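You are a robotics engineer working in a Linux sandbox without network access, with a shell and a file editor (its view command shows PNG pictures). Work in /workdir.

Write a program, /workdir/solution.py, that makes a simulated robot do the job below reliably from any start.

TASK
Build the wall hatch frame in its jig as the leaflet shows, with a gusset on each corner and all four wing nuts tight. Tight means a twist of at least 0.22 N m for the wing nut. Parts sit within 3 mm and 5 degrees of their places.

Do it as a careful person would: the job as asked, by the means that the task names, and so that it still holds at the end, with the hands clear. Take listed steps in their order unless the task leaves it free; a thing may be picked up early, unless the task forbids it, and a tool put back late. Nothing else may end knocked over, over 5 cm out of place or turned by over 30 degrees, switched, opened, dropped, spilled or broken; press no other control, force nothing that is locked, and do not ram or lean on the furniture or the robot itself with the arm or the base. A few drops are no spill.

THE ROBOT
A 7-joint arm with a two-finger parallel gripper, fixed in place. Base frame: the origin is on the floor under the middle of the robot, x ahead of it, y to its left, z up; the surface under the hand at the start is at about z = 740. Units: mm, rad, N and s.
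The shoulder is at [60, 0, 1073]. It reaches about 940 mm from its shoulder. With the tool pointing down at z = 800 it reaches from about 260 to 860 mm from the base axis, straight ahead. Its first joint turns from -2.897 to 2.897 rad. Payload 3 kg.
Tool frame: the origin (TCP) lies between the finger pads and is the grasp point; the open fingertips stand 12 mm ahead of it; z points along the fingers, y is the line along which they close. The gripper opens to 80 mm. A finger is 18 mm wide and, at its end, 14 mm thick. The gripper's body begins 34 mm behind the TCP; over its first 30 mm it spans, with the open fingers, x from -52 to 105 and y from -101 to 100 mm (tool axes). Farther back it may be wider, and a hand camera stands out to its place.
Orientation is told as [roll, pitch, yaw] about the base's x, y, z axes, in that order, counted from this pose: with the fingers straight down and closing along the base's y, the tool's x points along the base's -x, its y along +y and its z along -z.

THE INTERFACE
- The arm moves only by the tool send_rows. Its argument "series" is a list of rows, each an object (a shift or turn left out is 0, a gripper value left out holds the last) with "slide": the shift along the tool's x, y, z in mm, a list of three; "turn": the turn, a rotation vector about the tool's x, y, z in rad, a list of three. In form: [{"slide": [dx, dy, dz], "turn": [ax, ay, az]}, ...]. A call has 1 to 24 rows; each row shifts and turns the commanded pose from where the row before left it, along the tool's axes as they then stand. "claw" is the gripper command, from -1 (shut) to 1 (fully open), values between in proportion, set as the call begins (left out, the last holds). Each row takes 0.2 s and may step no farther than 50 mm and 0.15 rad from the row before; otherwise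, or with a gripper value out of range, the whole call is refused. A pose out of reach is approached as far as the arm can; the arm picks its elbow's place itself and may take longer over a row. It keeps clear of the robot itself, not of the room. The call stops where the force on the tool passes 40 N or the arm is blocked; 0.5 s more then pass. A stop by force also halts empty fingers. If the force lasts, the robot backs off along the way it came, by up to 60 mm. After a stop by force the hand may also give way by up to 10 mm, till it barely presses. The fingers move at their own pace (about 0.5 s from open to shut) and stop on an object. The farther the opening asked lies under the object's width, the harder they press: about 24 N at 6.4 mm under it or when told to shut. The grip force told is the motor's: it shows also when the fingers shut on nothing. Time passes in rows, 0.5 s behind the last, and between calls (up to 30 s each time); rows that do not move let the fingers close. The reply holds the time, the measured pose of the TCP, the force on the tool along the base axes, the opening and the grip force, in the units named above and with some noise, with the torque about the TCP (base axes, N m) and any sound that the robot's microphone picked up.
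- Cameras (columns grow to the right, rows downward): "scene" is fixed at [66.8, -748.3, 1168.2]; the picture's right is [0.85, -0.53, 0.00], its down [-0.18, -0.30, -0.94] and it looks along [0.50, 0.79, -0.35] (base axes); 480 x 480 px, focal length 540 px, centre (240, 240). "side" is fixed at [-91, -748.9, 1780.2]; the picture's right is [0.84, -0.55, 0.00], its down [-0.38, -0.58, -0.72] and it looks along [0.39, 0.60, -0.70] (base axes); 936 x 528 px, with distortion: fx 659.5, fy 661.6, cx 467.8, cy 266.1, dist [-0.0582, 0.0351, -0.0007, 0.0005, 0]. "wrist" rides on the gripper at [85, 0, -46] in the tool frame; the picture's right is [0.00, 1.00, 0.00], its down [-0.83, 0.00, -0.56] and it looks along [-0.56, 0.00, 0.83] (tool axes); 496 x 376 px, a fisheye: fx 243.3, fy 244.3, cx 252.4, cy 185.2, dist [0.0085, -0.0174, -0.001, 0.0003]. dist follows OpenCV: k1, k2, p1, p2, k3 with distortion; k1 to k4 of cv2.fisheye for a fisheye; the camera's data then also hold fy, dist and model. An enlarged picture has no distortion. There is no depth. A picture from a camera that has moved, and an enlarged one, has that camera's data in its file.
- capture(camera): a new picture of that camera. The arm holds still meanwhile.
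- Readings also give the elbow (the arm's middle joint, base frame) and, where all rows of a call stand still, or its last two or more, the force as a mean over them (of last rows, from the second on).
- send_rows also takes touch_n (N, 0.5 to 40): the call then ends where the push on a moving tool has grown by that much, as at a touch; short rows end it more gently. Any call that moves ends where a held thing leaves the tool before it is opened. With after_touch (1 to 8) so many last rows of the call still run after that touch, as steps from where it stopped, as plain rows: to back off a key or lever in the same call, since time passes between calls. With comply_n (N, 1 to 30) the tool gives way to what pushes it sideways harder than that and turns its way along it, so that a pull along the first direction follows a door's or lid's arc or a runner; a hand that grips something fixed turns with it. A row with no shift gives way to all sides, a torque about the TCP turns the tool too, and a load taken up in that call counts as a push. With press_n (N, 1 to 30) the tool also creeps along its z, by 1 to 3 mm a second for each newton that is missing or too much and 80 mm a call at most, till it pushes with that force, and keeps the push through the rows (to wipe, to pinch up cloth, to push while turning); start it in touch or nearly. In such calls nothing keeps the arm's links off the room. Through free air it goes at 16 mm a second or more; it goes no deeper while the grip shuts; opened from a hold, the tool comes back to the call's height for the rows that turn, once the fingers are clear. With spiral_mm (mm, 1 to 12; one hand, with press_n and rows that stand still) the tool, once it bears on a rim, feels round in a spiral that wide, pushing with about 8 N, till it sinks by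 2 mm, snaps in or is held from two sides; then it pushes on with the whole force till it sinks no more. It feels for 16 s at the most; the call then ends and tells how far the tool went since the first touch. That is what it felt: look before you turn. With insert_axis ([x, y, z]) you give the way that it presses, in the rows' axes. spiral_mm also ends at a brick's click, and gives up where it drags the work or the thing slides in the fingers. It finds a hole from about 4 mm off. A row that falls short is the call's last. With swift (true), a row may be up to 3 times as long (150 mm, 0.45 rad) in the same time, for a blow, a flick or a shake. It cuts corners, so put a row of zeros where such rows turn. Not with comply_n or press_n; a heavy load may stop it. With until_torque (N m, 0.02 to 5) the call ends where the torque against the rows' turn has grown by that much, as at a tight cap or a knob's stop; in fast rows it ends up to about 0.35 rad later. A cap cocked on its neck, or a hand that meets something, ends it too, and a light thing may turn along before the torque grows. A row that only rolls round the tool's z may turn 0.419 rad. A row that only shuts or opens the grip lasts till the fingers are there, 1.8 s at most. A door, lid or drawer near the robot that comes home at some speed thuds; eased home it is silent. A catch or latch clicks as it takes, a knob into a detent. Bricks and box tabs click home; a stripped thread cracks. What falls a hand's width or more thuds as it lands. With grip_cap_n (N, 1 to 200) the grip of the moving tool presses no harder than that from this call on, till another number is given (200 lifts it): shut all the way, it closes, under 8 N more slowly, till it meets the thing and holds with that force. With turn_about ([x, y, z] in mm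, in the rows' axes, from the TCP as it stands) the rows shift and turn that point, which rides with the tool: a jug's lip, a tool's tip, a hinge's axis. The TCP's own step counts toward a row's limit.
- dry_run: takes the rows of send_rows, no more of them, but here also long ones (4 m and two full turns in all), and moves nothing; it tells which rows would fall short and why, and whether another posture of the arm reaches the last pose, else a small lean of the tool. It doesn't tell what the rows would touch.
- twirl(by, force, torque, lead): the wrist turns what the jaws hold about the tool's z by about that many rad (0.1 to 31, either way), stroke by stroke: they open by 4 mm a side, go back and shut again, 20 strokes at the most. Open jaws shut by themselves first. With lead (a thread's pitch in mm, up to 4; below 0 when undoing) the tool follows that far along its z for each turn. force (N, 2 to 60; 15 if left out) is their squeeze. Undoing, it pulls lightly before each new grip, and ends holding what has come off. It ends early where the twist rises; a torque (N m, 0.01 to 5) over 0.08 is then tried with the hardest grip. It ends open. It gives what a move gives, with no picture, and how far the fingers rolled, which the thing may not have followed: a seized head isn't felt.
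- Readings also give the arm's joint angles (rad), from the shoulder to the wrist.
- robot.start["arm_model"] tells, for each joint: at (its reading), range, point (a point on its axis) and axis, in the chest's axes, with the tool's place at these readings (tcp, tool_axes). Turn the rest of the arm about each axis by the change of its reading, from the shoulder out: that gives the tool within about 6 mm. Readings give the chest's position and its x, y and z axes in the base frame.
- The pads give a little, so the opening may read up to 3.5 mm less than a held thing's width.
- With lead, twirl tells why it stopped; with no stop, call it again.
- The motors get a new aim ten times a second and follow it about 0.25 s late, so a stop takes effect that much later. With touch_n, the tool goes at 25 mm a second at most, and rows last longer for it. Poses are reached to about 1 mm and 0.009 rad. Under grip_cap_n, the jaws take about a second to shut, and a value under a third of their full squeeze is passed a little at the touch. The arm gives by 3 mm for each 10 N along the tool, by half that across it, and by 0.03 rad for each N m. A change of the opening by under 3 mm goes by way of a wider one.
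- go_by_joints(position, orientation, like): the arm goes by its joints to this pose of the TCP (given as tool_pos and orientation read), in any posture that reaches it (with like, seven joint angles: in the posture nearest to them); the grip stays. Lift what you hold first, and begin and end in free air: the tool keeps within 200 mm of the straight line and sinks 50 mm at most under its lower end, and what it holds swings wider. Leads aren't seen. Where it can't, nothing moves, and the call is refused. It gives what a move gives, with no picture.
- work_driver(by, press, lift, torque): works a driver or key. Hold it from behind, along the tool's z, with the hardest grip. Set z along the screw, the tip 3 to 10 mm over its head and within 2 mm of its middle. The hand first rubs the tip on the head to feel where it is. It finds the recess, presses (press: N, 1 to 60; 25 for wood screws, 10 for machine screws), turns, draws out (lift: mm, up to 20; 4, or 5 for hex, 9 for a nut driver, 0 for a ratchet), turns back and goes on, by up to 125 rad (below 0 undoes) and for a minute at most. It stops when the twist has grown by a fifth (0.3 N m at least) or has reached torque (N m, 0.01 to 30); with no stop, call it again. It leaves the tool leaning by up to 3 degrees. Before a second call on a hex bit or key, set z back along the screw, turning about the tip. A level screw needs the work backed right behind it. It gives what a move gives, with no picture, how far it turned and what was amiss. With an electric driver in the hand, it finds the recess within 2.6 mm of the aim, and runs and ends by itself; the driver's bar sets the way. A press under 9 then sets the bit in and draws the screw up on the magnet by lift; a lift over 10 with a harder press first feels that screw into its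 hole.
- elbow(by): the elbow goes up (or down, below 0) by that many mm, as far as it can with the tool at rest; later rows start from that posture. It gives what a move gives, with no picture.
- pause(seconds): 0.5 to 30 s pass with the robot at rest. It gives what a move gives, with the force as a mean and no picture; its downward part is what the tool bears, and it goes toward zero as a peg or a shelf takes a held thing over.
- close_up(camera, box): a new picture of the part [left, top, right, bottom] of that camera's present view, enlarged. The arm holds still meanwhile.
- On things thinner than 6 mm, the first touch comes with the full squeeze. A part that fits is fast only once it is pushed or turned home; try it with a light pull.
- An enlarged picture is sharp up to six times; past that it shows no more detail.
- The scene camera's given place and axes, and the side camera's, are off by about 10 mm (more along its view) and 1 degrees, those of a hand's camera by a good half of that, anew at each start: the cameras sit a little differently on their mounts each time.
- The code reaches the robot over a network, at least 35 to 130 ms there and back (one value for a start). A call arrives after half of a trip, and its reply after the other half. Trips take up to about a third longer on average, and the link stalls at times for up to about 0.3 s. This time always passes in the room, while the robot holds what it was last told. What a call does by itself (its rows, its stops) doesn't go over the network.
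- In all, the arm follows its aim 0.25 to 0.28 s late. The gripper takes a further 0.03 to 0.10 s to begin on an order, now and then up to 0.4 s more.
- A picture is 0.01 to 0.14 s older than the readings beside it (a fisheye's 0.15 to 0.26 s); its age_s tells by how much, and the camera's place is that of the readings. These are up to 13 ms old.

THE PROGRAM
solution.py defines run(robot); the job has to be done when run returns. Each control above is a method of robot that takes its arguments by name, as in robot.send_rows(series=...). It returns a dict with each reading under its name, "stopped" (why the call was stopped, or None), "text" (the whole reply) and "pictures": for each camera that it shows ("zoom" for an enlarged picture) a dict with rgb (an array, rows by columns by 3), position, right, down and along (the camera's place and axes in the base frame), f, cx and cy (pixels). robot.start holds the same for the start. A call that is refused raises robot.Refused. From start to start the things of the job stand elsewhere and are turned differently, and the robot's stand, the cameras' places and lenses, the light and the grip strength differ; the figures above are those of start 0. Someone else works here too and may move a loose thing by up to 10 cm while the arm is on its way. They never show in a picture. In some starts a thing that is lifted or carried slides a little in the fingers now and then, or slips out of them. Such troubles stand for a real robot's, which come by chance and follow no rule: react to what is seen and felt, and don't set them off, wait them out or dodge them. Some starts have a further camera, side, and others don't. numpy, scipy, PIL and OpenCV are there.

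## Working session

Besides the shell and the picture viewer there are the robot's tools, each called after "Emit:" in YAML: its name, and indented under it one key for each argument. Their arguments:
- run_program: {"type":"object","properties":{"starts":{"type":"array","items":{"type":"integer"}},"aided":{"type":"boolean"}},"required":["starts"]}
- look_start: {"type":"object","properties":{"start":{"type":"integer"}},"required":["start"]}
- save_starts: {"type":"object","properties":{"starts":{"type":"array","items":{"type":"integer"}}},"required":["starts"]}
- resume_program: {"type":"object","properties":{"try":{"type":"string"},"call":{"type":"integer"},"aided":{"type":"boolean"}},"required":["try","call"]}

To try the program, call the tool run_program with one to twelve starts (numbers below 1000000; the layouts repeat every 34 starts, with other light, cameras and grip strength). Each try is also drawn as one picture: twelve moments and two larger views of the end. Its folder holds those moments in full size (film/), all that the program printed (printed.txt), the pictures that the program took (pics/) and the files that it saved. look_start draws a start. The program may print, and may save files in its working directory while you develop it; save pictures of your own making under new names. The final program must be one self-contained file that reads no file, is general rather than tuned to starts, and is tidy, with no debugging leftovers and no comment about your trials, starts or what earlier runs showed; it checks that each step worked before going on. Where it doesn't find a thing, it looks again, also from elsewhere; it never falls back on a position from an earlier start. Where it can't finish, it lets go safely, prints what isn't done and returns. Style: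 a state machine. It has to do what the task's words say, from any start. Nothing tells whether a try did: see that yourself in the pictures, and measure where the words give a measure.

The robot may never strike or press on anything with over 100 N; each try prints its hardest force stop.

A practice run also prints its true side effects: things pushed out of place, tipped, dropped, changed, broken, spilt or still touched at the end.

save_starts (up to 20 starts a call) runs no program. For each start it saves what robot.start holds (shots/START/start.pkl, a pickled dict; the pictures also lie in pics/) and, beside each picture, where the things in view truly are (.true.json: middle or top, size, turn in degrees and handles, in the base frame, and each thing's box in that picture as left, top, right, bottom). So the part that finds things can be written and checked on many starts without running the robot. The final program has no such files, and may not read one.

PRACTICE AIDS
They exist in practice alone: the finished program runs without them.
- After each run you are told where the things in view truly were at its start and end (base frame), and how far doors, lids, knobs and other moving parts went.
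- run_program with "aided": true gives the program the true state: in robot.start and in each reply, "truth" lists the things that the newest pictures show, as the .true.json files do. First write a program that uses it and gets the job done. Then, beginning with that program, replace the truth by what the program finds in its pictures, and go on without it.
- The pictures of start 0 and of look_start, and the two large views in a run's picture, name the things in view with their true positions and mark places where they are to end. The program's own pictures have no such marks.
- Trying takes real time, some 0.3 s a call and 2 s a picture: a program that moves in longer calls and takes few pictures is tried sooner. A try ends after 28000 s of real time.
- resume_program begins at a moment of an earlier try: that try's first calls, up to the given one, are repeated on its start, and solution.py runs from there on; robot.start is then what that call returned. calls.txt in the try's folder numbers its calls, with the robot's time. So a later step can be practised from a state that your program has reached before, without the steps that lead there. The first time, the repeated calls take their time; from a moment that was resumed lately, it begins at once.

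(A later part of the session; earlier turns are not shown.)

```bash
cd /workdir/dev; cat src/60_job.py
```

```text
# ---------------------------------------------------------------- the job

FIRM = np.array([3, 0.7, 0.1, 0.001, 0.01, 0.001])         # how a part can lie between the pads otherwise than thought
SLID = np.array([10, 0.1, 5, 0.001, 0.3, 0.001])
SEATED = np.array([0.4, 0.4, 0.01, 1e-5, 1e-5, 0.003])     # how a part of the frame can
RISEN = np.array([1, 1, 3, 0.02, 0.03, 0.02])
FINE = (1.5, 1, 0.8)
NUDGES = (0, 0), (0, 0), (0, .9), (0, -.9), (1.3, 0), (-1.3, 0)
PIVOT_TORQUE = 170.                                        # N mm that the pads bear without letting a part tilt
TIGHT = 0.4                                                # N m, with a margin over the 0.22 asked for
PUSH_POINTS = {RAIL: [(-70, 0, 0), (70, 0, 0)], END_STUD: [(-30, 0, 0), (30, 0, 0)], INNER_STUD: [(-75, 0, 0), (75, 0, 0)],
               BLOCK: [(-15, 0, 0), (15, 0, 0)], GUSSET: [(5, 5, 0)]}
WINGS_FREE = 43.                                           # the opening that lets a nut's wings pass
MOST_SETBACKS, MOST_PLANS = 25, 80


class Job:
    """The state machine: each state is a method that gives the next one.  A Setback in any state leads to `recover`."""

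    def __init__(self, robot):
        self.arm = Arm(robot)
        self.jig = self.world = self.white = self.plan = None
        self.held = None                     # the pose of the part in the hand, in the tool frame
        self.setbacks = self.plans_made = self.attempt = self.searches = 0
        self.rims, self.proven, self.risen = [], [], []
        self.inspected = RAIL                # the kind of part whose turn it was at the last inspection

    def step(self, state):
        try:
            return state()
        except Setback as setback:
            print(f'{state.__name__}: {setback}')
            self.setbacks += 1
            return self.recover if self.setbacks < MOST_SETBACKS else self.stop

    def run(self, state):
        while state:
            state = self.step(state)

    # ---- moving and looking

    def travel(self, goal, **options):
        load = boxes() if self.held is None else moved(self.held, self.plan.part.kind.bulk)
        path = self.world.route(self.arm.pose, goal, load, self.plan.part if len(load) else None) if self.world else [goal]
        if self.arm.move(*path, **options):
            raise Setback('the hand was stopped on its way')

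    def view_of(self, point, distance, tilt, turn=0.):
        self.travel(looking_at(point, distance, bearing(point) + turn, tilt, self.arm.mount), claw=1)
        return self.arm.look()

    def jig_views(self):
        return [self.view_of(self.jig[:3, 3], 300, tilt, turn) for turn, tilt in ((PI, 0.6), (PI / 2, 0.5), (-PI / 2, 0.7), (0, 0.45))]

    def bench_views(self, aside=0.):
        points = carry(self.jig, [(x + aside, y, -PLATE) for x, y in BENCH_LOOKS])
        return [self.view_of(point, 400, np.clip((norm((point - SHOULDER)[:2]) - 360) / 570, 0, 0.7)) for point in points]

    def look_at(self, part):
        return self.arm.look(170 if part.kind.radius > 90 else 110, part.pose[:3, 3])

    def rate_from_here(self, part, **options):
        """Fits the part's pose to a new picture; gives the merit."""
        part.pose, merit = rate(part.kind, part.pose, [self.look_at(part)], self.world.occluders(part), self.white, **options)
        return merit

    def look_in_hand(self):
        """Finds how the part lies between the pads.  Gives the view and the share of the part's edges that fit.
        The pads centre the part: if it seems to lie to one side, the camera does."""
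        arm, part, tool = self.arm, self.plan.part, self.arm.pose
        view, others = arm.look(135 if part.kind.radius > 20 else 80, tool[:3, 3]), self.world.occluders(part)
        T, share = fit(part.kind.shape, tool @ self.held, [view], others, FIRM, tool, FINE)
        centring = pose((0, (self.held - inv(tool) @ T)[1, 3], 0))
        self.held = centring @ inv(tool) @ T
        if share > 0.75:
            arm.mount = centring @ arm.mount
            view.set_mount(arm.mount)
        else:
            slid = max((fit(part.kind.shape, tool @ pose((x, 0, z), (0, pitch, 0)) @ self.held, [view], others, SLID, tool)
                        for x in (0, -5, 5) for z in (0, 6) for pitch in (0, -.2, .2)), key=second)
            if slid[1] > share + 0.08:
                self.held, share = inv(tool) @ slid[0], slid[1]
        part.pose = tool @ self.held
        return view, share

    def let_go(self, opening):
        self.arm.open(opening)
        self.held = None

    # ---- states: finding things

    def find_jig(self):
        guesses = [T[:3, 3] for T in jig_guesses(self.arm.robot.start['pictures'].values())]
        for point in guesses + [carry(flat(0, 0, TABLE_Z, turn), (560, 0, 0)) for turn in (0, 0.4, 0.8, -0.4, -0.8)]:
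            seen = find_cleats(self.view_of(point, 400, 0.35))
            if seen:
                self.jig = seen[0]
                return self.survey
        print('The jig is not in sight.')
        return self.stop

    def survey(self):
        views = self.jig_views() + self.bench_views()
        jig, mount, share = calibrate(views, self.jig, self.arm.mount)
        if share < 0.4:
            raise Setback('the pictures of the jig do not agree')
        self.jig, self.arm.mount, self.white = jig, mount, plate_tint(views, jig)
        self.world = World(jig, find_leaflet(views, jig @ flat(0, 0, -PLATE), self.white)[0])
        for kind in BLOCK, GUSSET, END_STUD, RAIL, INNER_STUD, NUT:
            self.world.take_stock(kind, views, self.white)
        return self.choose

    def search(self):
        """Looks over the bench again, each time from other places, for what has moved or is missing."""
        world = self.world
        views = self.bench_views(aside=(0, 50, -30)[self.searches])
        for part in world.loose():
            part.pose, merit = rate(part.kind, part.pose, views, world.occluders(part), self.white)
            if merit < 0.4:
                world.parts.remove(part)
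        for kind in KINDS:
            while world.missing(kind) and world.find_stray(kind, views, self.white):
                pass
        self.searches = (self.searches + 1) * any(map(world.missing, KINDS)) % 3
        if self.searches:
            return self.search
        return self.choose if not world.free_slots() or world.loose(world.free_slots()[0].kind) else self.finish

    def choose(self):
        world, self.plan = self.world, None
        kind = world.free_slots()[0].kind if world.free_slots() else None
        self.plans_made += 1
        if self.plans_made > MOST_PLANS:
            return self.finish
        if kind is not self.inspected:
            self.inspected = kind
            return self.inspect
        if kind is None:
            return self.next_nut
        if not world.loose(kind):
            return self.search
        self.plan = next(filter(None, world.plans()), None)
        if self.plan is None:
            print(f'No {kind.name} can be got at.')
            return self.finish
        return self.approach

    # ---- states: fetching a part

    def approach(self):
        plan, part = self.plan, self.plan.part
        self.travel(self.world.hover(part.pose @ plan.grip.tool), claw=claw_for(plan.opening))
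        if self.rate_from_here(part) < 0.4:
            raise Setback(f'the {part.kind.name} is not where it was')
        return self.tip_up if isinstance(plan.grip, Tipping) else self.grasp

    def tip_up(self):
        arm, way, part = self.arm, self.plan.grip, self.plan.part
        T = self.world.settled(part.kind, part.pose)
        over = shifted(T @ way.tool, 8 * UP)
        if arm.move(over, step=10, touch_n=4):
            raise Setback(f'the hand touched something on its way down to the {part.kind.name}')
        arm.settle(over, 0.7)
        arm.lower(over[2, 3] - 9, step=2, touch_n=2.5)
        arm.move(*[T @ tool for tool in (*way.arc, way.clear_of_it)])
        arm.move(shifted(arm.pose, 60 * UP), step=15)
        self.world.parts.remove(part)
        return self.search

    def grasp(self):
        arm, grip, part = self.arm, self.plan.grip, self.plan.part
        tool = part.pose @ grip.tool
        tips = corners(moved(tool, finger_boxes(self.plan.opening)))[:, 2].min()
        over = shifted(tool, UP * (corners(moved(part.pose, part.kind.bulk))[:, 2].max() - tips + 4))
        self.world.misses.append(tool)
        for goal, within in (over, 0.8 if grip.width > 70 else 1.5), (tool, 1.5):
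            if arm.move(goal, step=10, touch_n=4):
                raise Setback(f'the hand touched something on its way down to the {part.kind.name}')
            arm.settle(goal, within)
        arm.shut()
        miss = inv(arm.pose) @ tool
        self.held = pose(miss[:3, 3] * (1, 0, 1), turn_of(miss) * (0, 1, 0)) @ inv(grip.hold)
        leeway = 0.6 * grip.width if part.toppled() else min(2.5, grip.width / 2)
        if abs(arm.width - grip.width + 0.7) > leeway or (self.plan.slot and self.look_in_hand()[1] < 0.42):
            self.let_go(self.plan.opening)
            raise Setback(f'the fingers did not get the {part.kind.name} as meant')
        self.world.misses.pop()
        arm.loaded = True
        return self.bring

    def bring(self):
        plan, self.attempt = self.plan, 0
        self.rims = JOINTS[plan.part.kind].rims if plan.slot else [14]
        if plan.slot and plan.part.kind is NUT:
            plan.goal = plan.goal @ flat(0, 0, 0, stroke_end(plan.goal) + PI - tool_angles(plan.goal @ inv(self.held))[0])
        self.travel(shifted(plan.goal @ inv(self.held), UP * (self.rims[0] + 8)))
        return self.aim if plan.slot else self.set_down

    def set_down(self):
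        arm, plan, part = self.arm, self.plan, self.plan.part
        if not part.toppled():
            self.look_in_hand()
        tool = plan.goal @ inv(self.held)
        arm.move(shifted(tool, 10 * UP), step=10, touch_n=3)
        arm.lower(tool[2, 3] - 10, step=2, touch_n=3)
        self.let_go(plan.grip.width + 16)
        part.pose, part.in_reach = plan.goal, not part.toppled()
        arm.move(shifted(arm.pose, 60 * UP))
        if part.toppled() or self.rate_from_here(part) < 0.4:
            self.world.parts.remove(part)
            return self.search
        return self.choose

    # ---- states: fitting a part

    def home(self):
        """The tool's pose when the part in the hand is in its place."""
        return self.world.seat(self.plan.part.kind, self.plan.goal) @ flat(*NUDGES[self.attempt], 0) @ inv(self.held)

    def try_again(self, why):
        """Draws the part back over the edge that it has to pass."""
        self.arm.lower(self.home()[2, 3] + self.rims[0] + 4, step=4)
        if self.attempt + 1 == len(NUDGES):
            raise Setback(f'the {self.plan.part.kind.name} {why}')
        self.attempt += 1
        return self.aim

    def aim(self):
        world, part = self.world, self.plan.part
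        view, share = self.look_in_hand()
        if share < 0.42:
            raise Setback(f'the {part.kind.name} has moved in the fingers')
        for mate in {world.mate(part.kind, end) for end in carry(self.plan.goal, JOINTS[part.kind].ends)} - {None}:
            T, share = fit(mate.kind.shape, mate.pose, [view], world.occluders(mate), SEATED, reaches=FINE)
            if share > 0.5:
                mate.pose = T
        return self.start_thread if part.kind is NUT else self.enter

    def wiggle(self, radius, push):
        joint, home = JOINTS[self.plan.part.kind], self.home()
        middle = carry(home @ self.held, joint.ends.mean(0))
        self.arm.wiggle(home, middle, radius, 0.5 * radius / joint.lever, push)

    def enter(self):
        arm, joint, home = self.arm, JOINTS[self.plan.part.kind], self.home()
        rim = home[2, 3] + self.rims[0]
        push = np.clip(PIVOT_TORQUE / norm(carry(self.held, joint.ends)[:, :2], axis=1).max(), 1.3, 4)
        arm.settle(shifted(home, UP * (self.rims[0] + 3)), 0.6, joint.lever)
        arm.lower(rim - 5, step=2, touch_n=min(push, 2.2))
        for radius in 0.6, 1.1, 1.6, 2.2:
            if arm.pose[2, 3] > rim - 3.5:
                self.wiggle(radius, push)
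        if arm.pose[2, 3] > rim - 3.5:
            return self.try_again('does not go in')
        ahead = [height for height in self.rims if home[2, 3] + height - 3.5 < arm.pose[2, 3]]
        self.rims = ahead or self.rims[-1:]
        return self.enter if ahead else self.press

    def press(self):
        arm, z = self.arm, self.home()[2, 3]
        arm.lower(z - 1.5, step=3, touch_n=8, comply_n=1.5)
        for push in 4, 8:
            if arm.pose[2, 3] > z + 1.2:
                self.wiggle(0.6, push)
        return self.release if arm.pose[2, 3] < z + 1.7 else self.try_again('does not go home')

    def release(self):
        part = self.plan.part
        self.let_go(self.plan.grip.width + 9)
        self.world.add_to_frame(self.plan)
        self.arm.move(shifted(self.arm.pose, 60 * UP))
        return self.choose if self.rate_from_here(part, reaches=(2, *FINE)) > 0.4 else self.inspect

    def inspect(self):
        """Looks the frame over from four sides, for parts that stand proud or are gone."""
        world, views = self.world, self.jig_views()
        self.plan, self.risen = None, []
        for part in [part for part in world.parts if part.slot]:
            T, merit = rate(part.kind, part.pose, views, world.occluders(part), self.white, freedom=RISEN, reaches=(3, 2, *FINE))
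            if merit < 0.2:
                part.slot.part = None
                world.parts.remove(part)
                raise Setback(f'one {part.kind.name} is not in its place')
            if part.kind is not NUT and (carry(T, part.kind.body) - carry(part.meant, part.kind.body))[:, 2].max() > 2:
                self.risen.append(part)
        return self.push_home

    def push_home(self):
        """Pushes the parts that stand proud down with the shut fingers."""
        if not self.risen:
            return self.choose
        part = self.risen.pop(0)
        top = carry(part.pose, (0, 0, part.kind.body[:, 2].max()))
        for end in carry(part.pose, PUSH_POINTS[part.kind]):
            tool = tool_pose((*end[:2], top[2] + 12), bearing(end))
            self.travel(shifted(tool, 10 * UP), claw=-1)
            self.arm.lower(tool[2, 3] - 4, step=2, touch_n=8)
            self.arm.lower(tool[2, 3] + 10)
        return self.push_home

    # ---- states: the wing nuts

    def start_thread(self):
        """Half a turn with a light push; then a light pull must meet the weight of the frame."""
        arm, home = self.arm, self.home()
        arm.settle(shifted(home, UP * (self.rims[0] + 3)), 0.5, 0)
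        hanging = arm.force[2]
        arm.lower(home[2, 3] + 3, step=2, touch_n=2.5)
        if self.attempt:
            self.wiggle(1, 3)
        arm.roll(PI, 0.3, press_n=3)
        z = arm.pose[2, 3]
        arm.lower(z + 3.5, step=2)
        if arm.force[2] > hanging - 0.8 and z > home[2, 3] + self.rims[0] - 1:
            return self.try_again('does not catch its thread')
        arm.lower(z, step=2)
        self.let_go(WINGS_FREE)
        self.world.add_to_frame(self.plan)
        return self.tighten

    def stroke_start(self, nut, wings):
        """The tool's pose at the start of a stroke, with the pads along wings that have that yaw."""
        at, least = carry(self.world.seat(NUT, nut.meant), USUAL_GRIPS[NUT][0].hold[:3, 3]), stroke_end(nut.meant) + 0.6
        return tool_pose(at, least + (wings - least) % PI)

    def tighten(self):
        """Half turns by the hub; near the end the wings bear on the pads, and the twist is read at rest."""
        arm, nut = self.arm, self.plan.part
        end = stroke_end(nut.meant)
        for _ in range(20):
            start = self.stroke_start(nut, wrist_yaw(arm.pose))
            arm.roll(wrist_yaw(arm.pose) - wrist_yaw(start), claw=claw_for(WINGS_FREE))
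            arm.settle(start, 0.8, 0)
            if arm.roll(wrist_yaw(arm.pose) - end, claw=-1, until_torque=0.2):
                while arm.torque[2] < TIGHT and wrist_yaw(arm.pose) > end - 0.3:
                    arm.roll(0.12)
            if arm.torque[2] >= TIGHT:
                break
        else:
            print('One wing nut does not get tight.')
        arm.open(WINGS_FREE)
        arm.move(shifted(arm.pose, 30 * UP))
        view, at = self.look_at(nut), self.world.seat(NUT, nut.meant)[:3, 3]
        nut.pose, _ = max((fit(NUT.shape, flat(*at, wrist_yaw(arm.pose) + lag), [view], reaches=FINE) for lag in (0, .2, .4, .6)),
                          key=second)
        return self.choose

    def next_nut(self):
        """When all is built, tries each nut once more: the frame may have settled under it."""
        slot = next((slot for slot in self.world.slots if slot.kind is NUT and slot not in self.proven), None)
        if slot is None:
            return self.finish
        self.proven.append(slot)
        self.plan = Plan(slot.part, None, WINGS_FREE, slot.part.meant, slot, 0)
        start = self.stroke_start(slot.part, yaw_of(slot.part.pose))
        self.travel(shifted(start, 20 * UP), claw=claw_for(WINGS_FREE))
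        self.arm.move(start, step=10, touch_n=4)
        return self.tighten

    # ---- states: trouble and the end

    def recover(self):
        """Puts down what the hand still holds; else looks for the part again."""
        plan, world = self.plan, self.world
        if world is None:
            return self.find_jig
        if self.arm.loaded:
            goal = world.parking(plan.part, plan.grip.spot.rest, inv(self.held), plan.grip.width)
            plan.slot, plan.goal = None, plan.origin if goal is None else goal
            return self.bring
        self.held = None
        if plan and plan.part in world.loose():
            world.parts.remove(plan.part)
        return self.search

    def finish(self):
        self.view_of(self.jig[:3, 3], 330, 0.4)
        return self.stop

    def stop(self):
        """Lets go of whatever is still held, low over what is under it, and tells what is not done."""
        if self.arm.loaded:
            self.arm.loaded = False
            self.arm.lower(TABLE_Z + 14, step=5, touch_n=3)
            self.arm.open(self.arm.width + 16)
            self.arm.move(shifted(self.arm.pose, 100 * UP))
        for kind in KINDS:
            left = len(self.world.free_slots(kind)) if self.world else kind.count
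            if left:
                print(f'Not done: {left} x {kind.name}.')


def stroke_end(T):
    """The tool's yaw at the end of a half turn that keeps the camera on the robot's side of this place."""
    return bearing(T[:3, 3]) + 0.2 - PI / 2


def run(robot):
    job = Job(robot)
    job.run(job.find_jig)
```

```bash
cd /workdir/dev; cat src/25_hand.py src/30_vision.py src/32_parts.py
```

```text
def finger_boxes(width):
    """The fingers in the tool frame; they grow thicker toward the hand."""
    steps = (9, 14, -6, 12), (9, 18, -12, -6), (10.5, 22, -18, -12), (10.5, 26, -34, -18)
    return boxes(*[(-x, x, *sorted((s * width / 2, s * (width / 2 + thick))), z0, z1)
                   for s in SIGNS for x, thick, z0, z1 in steps])


HAND_BODY = boxes((-22, 22, -93, 93, -42, -34), (-32, 32, -101, 101, -100, -40), (-53, -28, -35, 35, -100, -45),
                  (28, 111, -18, 18, -100, -38), (-60, 60, -60, 60, -290, -100))
PALM = boxes((-22, 22, -93, 93, -42, -34), (-32, 32, -101, 101, -100, -42))          # what the hand camera sees of it


# ---------------------------------------------------------------- pictures

class View:
    """An undistorted picture of the hand camera, which sits at `mount` on the tool."""

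    def __init__(self, picture, tool, width, mount):
        self.focal, self.centre = picture['f'], np.array([picture['cx'], picture['cy']]) - 0.5
        self.image = cv2.GaussianBlur(picture['rgb'].astype(np.float32) + 12, (0, 0), 0.7)
        self.tool, self.width = tool, width
        self.set_mount(mount)

    def set_mount(self, mount):
        self.pose = self.tool @ mount
        self.eye = self.pose[:3, 3]
        self.free = np.ones(self.image.shape[:2], np.uint8)
        for box in moved(self.tool, np.vstack([finger_boxes(self.width), PALM])):
            cv2.fillConvexPoly(self.free, cv2.convexHull(self.pixels(corners(box[None])).astype(np.int32)), 0)
        self.free = cv2.erode(self.free, np.ones((7, 7), np.uint8), borderValue=0)

    def without(self, things):
        """This view, blind to the edges of these shapes at these poses."""
        view = copy.copy(self)
        view.free = self.free.copy()
        for shape, T in things:
            P, along, _ = shape.outline(carry(inv(T), self.eye))
            ends = carry(T, np.stack([P - shape.pitch * along, P + shape.pitch * along], 1))
            cv2.polylines(view.free, np.round(self.pixels(ends)).astype(np.int32), False, 0, 5)
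        return view

    def depth(self, points):
        return (points - self.eye) @ self.pose[:3, 2]

    def pixels(self, points):
        local = (points - self.eye) @ self.pose[:3, :3]
        return (local[..., :2] / np.maximum(local[..., 2:], 1) * self.focal + self.centre).astype(np.float32)

    def rays(self, pixels):
        return unit(np.c_[(pixels - self.centre) / self.focal, np.ones(len(pixels))] @ self.pose[:3, :3].T)

    def on_level(self, pixels, z):
        rays = self.rays(pixels)
        return self.eye + rays * (z - self.eye[2]) / np.minimum(rays[:, 2:], -0.01)

    def sample(self, pixels):
        return cv2.remap(self.image, pixels.astype(np.float32), None, cv2.INTER_LINEAR, borderMode=cv2.BORDER_REPLICATE)

    def shows(self, points):
        at = np.clip(np.round(self.pixels(points)), 0, np.array(self.free.shape[::-1]) - 1).astype(int)
        return self.free[at[..., 1], at[..., 0]] > 0

    def match(self, shape, T, reach, others, rims_only=False):
        """Looks up to `reach` to both sides of each visible edge point of the shape for an edge in the picture.
        Gives the points, the normals of the sight planes, the points' distances from the edges, and weights."""
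        P, along, rim = shape.outline(carry(inv(T), self.eye))
        P, along = carry(T, P), along @ T[:3, :3].T
        normal = np.cross(along, unit(P - self.eye))
        keep = self.shows(P) & (norm(normal, axis=1) > 0.3) & (rim | (not rims_only))
        keep[keep] = ~hidden(others, self.eye, P[keep])
        P, along, normal = P[keep], along[keep], unit(normal[keep])
        if not len(P):
            return P, normal, np.zeros(0), np.zeros(0)
        pixel = np.median(self.depth(P)) / self.focal
        reach = max(reach, 1.5 * pixel)
        offsets = np.arange(-np.ceil(2 * reach / pixel) - 2, np.ceil(2 * reach / pixel) + 2.5) * pixel / 2
        across = P[:, None] + normal[:, None] * offsets[:, None]
        profile = sum(self.sample(self.pixels(across + k * pixel * along[:, None])) for k in (-1, 0, 1))
        slope = norm(profile[:, 2:] - profile[:, :-2], axis=2) / profile.mean((1, 2))[:, None]
        left, middle, right, offsets = slope[:, :-2], slope[:, 1:-1], slope[:, 2:], offsets[2:-2]
        merit = np.where((middle >= left) & (middle > right), middle * np.exp(-(offsets / reach) ** 2), 0)
        best = np.arange(len(P)), merit.argmax(1)
        a, b, c = left[best], middle[best], right[best]
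        at = offsets[best[1]] + np.clip(0.5 * (a - c) / np.minimum(a - 2 * b + c, -1e-6), -1, 1) * pixel / 2
        return P, normal, -at, np.minimum(b / 0.15, 1) * (merit[best] > 0.025)


def twist_rows(points, normals, frame):
    """How the points move along their normals per shift and turn of the frame."""
    return np.c_[normals @ frame[:3, :3], np.cross(points - frame[:3, 3], normals) @ frame[:3, :3]]


ON_LEVEL = np.array([20, 20, 0.01, 1e-5, 1e-5, 0.5])      # how free a fit is in each shift and turn
ANY_WAY = np.array([20, 20, 20, 0.5, 0.5, 0.5])


def fit(shape, T, views, others=boxes(), freedom=ON_LEVEL, axes=np.eye(4), reaches=(4, 3, 2, 1.2, 0.8)):
    """Moves the pose T till the shape's edges lie on those of the views.  Gives the pose and the share that do."""
    total = np.zeros(6)
    middle = shape.edges[:, :3].mean(0)
    views = [view for view in views if view.shows(carry(T, shape.edges[:, :3])).any()]
    for reach in reaches:
        found = [view.match(shape, T, reach, others) for view in views]
        if sum(len(f[0]) for f in found) < 15:
            return T, 0.
        P, normal, distance, weight = (np.concatenate(column) for column in zip(*found))
        frame = shifted(axes, carry(T, middle) - axes[:3, 3])
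        J = twist_rows(P, normal, frame)
        x = robust_step(J, distance, weight, max(0.2, reach / 4), freedom, total)
        total += x
        T = frame @ pose(x[:3], x[3:]) @ inv(frame) @ T
    pixel = np.concatenate([view.depth(f[0]) / view.focal for view, f in zip(views, found)])
    return T, np.mean(np.sqrt(weight) * np.exp(-((distance + J @ x) / np.hypot(0.6, 0.6 * pixel)) ** 2))


# ---------------------------------------------------------------- the jig, and the hand camera's true place

JIG = jig_shape()
TABLE_Z = 740.


def told_mount(picture, tool):
    u, _, vt = np.linalg.svd(np.stack([picture[k] for k in ('right', 'down', 'along')], 1))
    camera = pose(picture['position'])
    camera[:3, :3] = u @ vt
    return inv(tool) @ camera


def yellowness(colours):
    return np.log(colours) @ np.float32([0.5, 0.5, -1])


def spot_jig(picture, cell=5., n=44):
    """The jig's rough pose in any camera's picture, from its blue plate and yellow cleats, and how well they match."""
    axis = np.arange(-1000, 1000, cell)
    points = np.stack(np.meshgrid(axis, axis, [TABLE_Z + PLATE + 5]), -1)[:, :, 0]
    local = (points - picture['position']) @ np.stack([picture[k] for k in ('right', 'down', 'along')], 1)
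    off_axis = np.arctan2(norm(local[..., :2], axis=2), local[..., 2])
    spread = off_axis if picture.get('model') == 'fisheye' else np.tan(np.minimum(off_axis, 1.5))
    pixels = unit(local[..., :2]) * spread[..., None] * picture['f'] + (picture['cx'], picture['cy'])
    shown = ((pixels > 1) & (pixels < np.array(picture['rgb'].shape[1::-1]) - 2)).all(2) & (off_axis < 1.05)
    plan = cv2.remap(yellowness(picture['rgb'] + np.float32(12)), pixels.astype(np.float32), None, cv2.INTER_LINEAR)
    plan[~shown] = np.median(plan[shown]) if shown.any() else 0
    plan += np.random.default_rng(0).normal(0, 0.02, plan.shape)
    patch = np.stack(np.meshgrid(*[np.arange(-n, n + 1) * cell] * 2, [0]), -1)[:, :, 0]
    best = flat(600, 0, TABLE_Z + PLATE), 0.
    for yaw in np.radians(np.arange(0, 180, 3)):
        local = carry(flat(0, 0, 0, -yaw), patch)[..., :2]
        template = -0.45 * (abs(local) < (160, 120)).all(-1)
        template[(abs(local[:, :, None] - CLEATS[:, :2]) < CLEATS[:, 2:] + 1).all(-1).any(-1)] = 0.6
        template = cv2.GaussianBlur(template.astype(np.float32), (0, 0), 1)
        _, score, _, (i, j) = cv2.minMaxLoc(cv2.matchTemplate(plan, template, cv2.TM_CCOEFF_NORMED))
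        x, y = axis[i + n], axis[j + n]
        if score > best[1] and 300 < np.hypot(x, y) < 900:
            best = flat(x, y, TABLE_Z + PLATE, yaw - PI * (y * np.cos(yaw) < x * np.sin(yaw))), score
    return best


def jig_guesses(pictures):
    """Rough poses of the jig, first those on which most cameras agree."""
    found = [spot_jig(picture) for picture in pictures]
    support = [score + sum(s for U, s in found if norm((U - T)[:3, 3]) < 90) for T, score in found]
    return [found[i][0] for i in np.argsort(support)[::-1] if support[i] > 0.9]


def find_cleats(view):
    """Yellow spots of the view that form the pattern of the jig's cleats: the jig's pose, the cleats' places
    in it and the spots' pixels.  None if there are too few."""
    yellow = yellowness(view.image)
    yellow -= cv2.morphologyEx(yellow, cv2.MORPH_OPEN, np.ones((45, 45), np.uint8))
    _, _, stats, pixels = cv2.connectedComponentsWithStats(((yellow > 0.7) * view.free).astype(np.uint8))
    spots = view.on_level(pixels, TABLE_Z + PLATE + 7)
    area = stats[:, 4] * (view.depth(spots) / view.focal) ** 2
    keep = (area > 150) & (area < 1000) & (stats[:, 4] > 8)
    pixels, spots, cleats = pixels[keep], spots[keep, :2] @ [1, 1j], CLEATS[:, :2] @ [1, 1j]
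    best, most = None, 6.
    for (a, b), (c, d) in itertools.product(itertools.combinations(spots, 2), itertools.permutations(cleats, 2)):
        turn = (b - a) / (d - c)
        if abs(d - c) > 140 and abs(abs(turn) - 1) < 0.1:
            middle = a - turn * c
            miss = abs((middle + turn * cleats)[:, None] - spots)
            count = np.exp(-(miss.min(1) / 8) ** 2).sum()
            if count > most and (1j * turn / middle).real > 0:
                seen = miss.min(1) < 8
                most, best = count, (flat(middle.real, middle.imag, TABLE_Z + PLATE, np.angle(turn)),
                                     np.c_[CLEATS[seen, :2], np.full(seen.sum(), 7.)], pixels[miss.argmin(1)[seen]])
    return best


def calibrate(views, jig, mount):
    """From views of the jig from several places and turns of the hand: the jig's pose, the camera's mount, and
    how well the two fit."""
    freedom = np.array([30, 30, 0.01, 1e-5, 1e-5, 0.3, 30, 30, 30, 0.1, 0.1, 0.1])
    cleats = [find_cleats(view) for view in views]
    for reach in (None, None, None, 3, 2, 1.5, 1, 0.8):
        rows = []
        for view, seen in zip(views, cleats):
            if reach:
                P, normal, distance, weight = view.match(JIG, jig, reach, boxes(), rims_only=True)
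            elif seen:
                P = np.tile(carry(jig, seen[1]), (2, 1))
                normal = np.vstack([unit(np.cross(view.rays(seen[2]), view.pose[:3, k])) for k in (0, 1)])
                distance, weight = ((P - view.eye) * normal).sum(1), np.ones(len(P))
            else:
                continue
            rows.append(np.c_[twist_rows(P, normal, jig), -twist_rows(P, normal, view.pose), distance, weight])
        rows = np.vstack(rows)
        x = robust_step(rows[:, :12], rows[:, 12], rows[:, 13], max(0.2, reach / 4) if reach else 4, freedom)
        jig, mount = jig @ pose(x[:3], x[3:6]), mount @ pose(x[6:9], x[9:])
        for view in views:
            view.set_mount(mount)
    return jig, mount, np.mean(abs(rows[:, 12]) < 0.5)


# ---------------------------------------------------------------- the parts, and how to find them

class Kind:
    """A kind of part.  Its tint is log red/green and log green/blue, less those of the plate.  The first box
    of its bulk is its body; `falls` are the rolls about its length at which it can lie toppled."""

    def __init__(self, name, count, shape, tint, spread, period, bulk, falls=()):
        self.name, self.count, self.shape, self.period, self.bulk, self.falls = name, count, shape, period, bulk, falls
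        self.tint, self.spread = np.float32(tint), np.float32(spread)
        self.inside = corners(shape.solid * np.array([1, 1, 1, 1, 0.5])[:, None])
        self.radius = norm(shape.edges[:, :2], axis=1).max()
        self.body = corners(bulk[:1])

    def rest(self, roll):
        """Its pose when it lies on the level along x, rolled so far, with its underside turned toward -y."""
        T = pose(turn=(-abs(roll), 0, 0)) @ flat(0, 0, 0, PI * (roll > 0))
        P = carry(T, self.body)
        return shifted(T, (0, -P[:, 1].mean(), -P[:, 2].min())) if roll else np.eye(4)

    def section(self, rest):
        """The width and height of its body at such a rest."""
        return np.ptp(carry(rest, self.body), axis=0)[1:]


BAR = (-100, 100, -HALF, HALF, 0, TALL)
ON_SIDE, ON_OTHER_SIDE, ON_TOP = -PI / 2, PI / 2, PI
RAIL = Kind('rail', 2, rail_shape(), (0.11, 0.31), (0.07, 0.12), PI,
            boxes((-140, 140, -HALF, HALF, 0, TALL), *[(s * x - 4, s * x + 4, -4, 4, 0, z) for s in SIGNS
                                                      for x, z in ((END_X, BOLT_TOP), (DOWEL_X, 46))]), [ON_SIDE])
END_STUD = Kind('end stud', 2, stud_shape([(-GROOVE_Y, 1), (GROOVE_Y, 1)], (-RAIL_Y, RAIL_Y)),
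                (0.35, 0.54), (0.13, 0.15), 2 * PI, boxes(BAR), [ON_SIDE, ON_OTHER_SIDE, ON_TOP])
INNER_STUD = Kind('inner stud', 2, stud_shape([(-GROOVE_Y, 1), (GROOVE_Y, 1), (0, -1)]),
                  (0.10, 0.29), (0.07, 0.12), 2 * PI, boxes(BAR), [ON_SIDE, ON_OTHER_SIDE, ON_TOP])
BLOCK = Kind('block', 5, Shape().block((-38.5, 38.5, -HALF, HALF, 0, 26)), (0.62, 0.31), (0.17, 0.15), PI,
             boxes((-38.5, 38.5, -HALF, HALF, 0, 26)), [ON_SIDE])
GUSSET = Kind('gusset', 4, gusset_shape(), (0.24, 0.26), (0.08, 0.12), 2 * PI, gusset_shape().solid)
NUT = Kind('wing nut', 4, nut_shape(), (0.04, 0.08), (0.06, 0.09), PI,
           boxes((-6.8, 6.8, -6.8, 6.8, 0, 9), (-16.5, 16.5, -1.5, 1.5, 4, 18)), [ON_SIDE])
KINDS = RAIL, END_STUD, INNER_STUD, BLOCK, GUSSET, NUT            # in the leaflet's order
TURNED_OVER = {BLOCK: pose(26 * UP, (PI, 0, 0)), GUSSET: pose(GUSSET_THICK * UP, PI * unit(np.array([1, 1, 0])))}     # look the same
LEAFLET_LEAN = pose(turn=(-0.463, 0, 0))
LEAFLET = Kind('leaflet', 1, Shape(12).prism(carry(LEAFLET_LEAN, [(-210, 0, 0), (210, 0, 0), (210, 0, 297), (-210, 0, 297)]),
                                             (0, 1, 0), 0).fill((-210, 210, 0, 8, -1, 1)),
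               (0.02, 0.04), (0.06, 0.1), 2 * PI, moved(LEAFLET_LEAN, boxes((-213, 213, -1, 30, 0, 300))))


def tint_of(colours):
    return np.log(colours) @ np.float32([[1, 0], [-1, 1], [0, -1]])


def likeness(kind, tints):
    return np.exp(-np.square((tints - kind.tint) / kind.spread).sum(-1))


def tint_share(kind, T, views, others, white):
    """How much of the part, if it is at T, shows its colour."""
    P, shares = carry(T, kind.inside), [np.zeros(1)]
    for view in views:
        shown = view.shows(P) & ~hidden(others, view.eye, P)
        shares.append(likeness(kind, tint_of(view.sample(view.pixels(P[None]))[0]) - white)[shown])
    return np.concatenate(shares).mean()


def plan_maps(kind, views, points, white):
    """The views laid over each other on a level grid: its edges by doubled direction, and where the colour fits."""
    total, weights = np.zeros((*points.shape[:2], 3), np.float32), 0.05
    for view in views:
        colours = view.sample(view.pixels(points))
        weight = view.shows(points) * np.square(unit(view.eye - points)[..., 2:3].clip(0))[..., 0] ** 2
        dy, dx = np.gradient(np.log(colours), axis=(0, 1))
        edges = np.stack([(dx * dx - dy * dy).sum(2), (2 * dx * dy).sum(2)], -1)
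        edges /= (dx * dx + dy * dy).sum(2, keepdims=True) + 0.004
        total += weight[..., None] * np.dstack([edges, likeness(kind, tint_of(colours) - white)])
        weights = weights + weight
    return (total / weights[..., None]).astype(np.float32)


def plan_template(kind, T, level, cell):
    """What plan_maps should show, at that level, of a part at T."""
    n = int(kind.radius / cell) + 6
    P, along, _ = kind.shape.outline(carry(inv(T), UP * 1e4))
    P, along = carry(T, P), along @ T[:3, :3].T
    keep = (abs(P[:, 2] - level) < 2.1) & (abs(along[:, 2]) < 0.2)
    (i, j), doubled = np.round(P[keep, :2] / cell).astype(int).T + n, 2 * np.arctan2(along[keep, 0], -along[keep, 1])
    template = np.zeros((2 * n + 1, 2 * n + 1, 3), np.float32)
    np.add.at(template[..., :2], (j, i), np.c_[np.cos(doubled), np.sin(doubled)] / len(i))
    face = np.zeros(template.shape[:2], np.uint8)
    for box in moved(T, kind.shape.solid):
        points = corners(box[None])
        if points[:, 2].min() < level:
            cv2.fillConvexPoly(face, cv2.convexHull(np.round((points[:, :2] / cell + n) * 4).astype(np.int32)), 1, shift=2)
    around = cv2.dilate(face, np.ones((9, 9), np.uint8)) - cv2.dilate(face, np.ones((3, 3), np.uint8))
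    template[..., 2] = 0.5 * (face / face.sum() - around / around.sum())
    return template


def candidates(kind, rest, views, frame, span, white, yaws=None):
    """Poses of a part that rests as `rest` on the frame's level, within its span (x0, x1, y0, y1): the likeliest first."""
    upright = rest[2, 2] > 0.9
    by_hub = kind is NUT and upright                    # a nut is told by its round hub, and its turn found after
    level = 8.5 if kind is NUT else carry(rest, corners(kind.shape.solid))[:, 2].max()
    cell, margin = 1. if kind is NUT else 2., kind.radius + 12
    xs, ys = np.arange(span[0] - margin, span[1] + margin, cell), np.arange(span[2] - margin, span[3] + margin, cell)
    maps = plan_maps(kind, views, carry(frame, np.stack(np.meshgrid(xs, ys, [level]), -1)[:, :, 0]), white)
    if yaws is None:
        period = kind.period if upright else 2 * PI
        yaws = np.linspace(0, period, int(period * kind.radius / 3.5), endpoint=False)
    best, best_yaw = -9., 0.
    for yaw in yaws[:1] if by_hub else yaws:
        template = plan_template(kind, flat(0, 0, 0, yaw) @ rest, level, cell)
        score = cv2.matchTemplate(maps, template, cv2.TM_CCORR)
        best, best_yaw = np.maximum(best, score), np.where(score > best, yaw, best_yaw)
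    rows, columns = np.nonzero(best == cv2.dilate(best, np.ones((9, 9), np.uint8)))
    n = len(template) // 2
    for j, i in sorted(zip(rows, columns), key=lambda at: -best[at]):
        T = frame @ flat(xs[i + n], ys[j + n], 0, best_yaw[j, i]) @ rest
        if by_hub:
            T = max((T @ flat(0, 0, 0, yaw) for yaw in yaws), key=lambda T: fit(kind.shape, T, views, reaches=[1.5])[1])
        yield T


def rate(kind, T, views, others, white, **options):
    """The pose fitted to the views, and its merit: the share of edges that fit, less if the colour is wrong."""
    T, share = fit(kind.shape, T, views, others, **options)
    return T, share * min(1, tint_share(kind, T, views, others, white) / 0.25)


def plate_tint(views, jig):
    P = carry(jig, np.stack(np.meshgrid(*[np.arange(-60, 61, 20)] * 2, [0]), -1).reshape(-1, 3))
    return np.median(np.vstack([tint_of(view.sample(view.pixels(P[None]))[0])[view.shows(P)] for view in views]), 0)


def find_leaflet(views, bench, white):
    found = []
    for T in islice(candidates(LEAFLET, np.eye(4), views, bench, (-300, 300, 125, 350), white, np.arange(-0.5, 0.5, 0.015)), 3):
        found += [fit(LEAFLET.shape, T @ flat(dx, 0, 0), views, reaches=(8, 5, 3, 2)) for dx in (-12, 0, 12)]
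    return max(found, key=lambda f: f[1])
```

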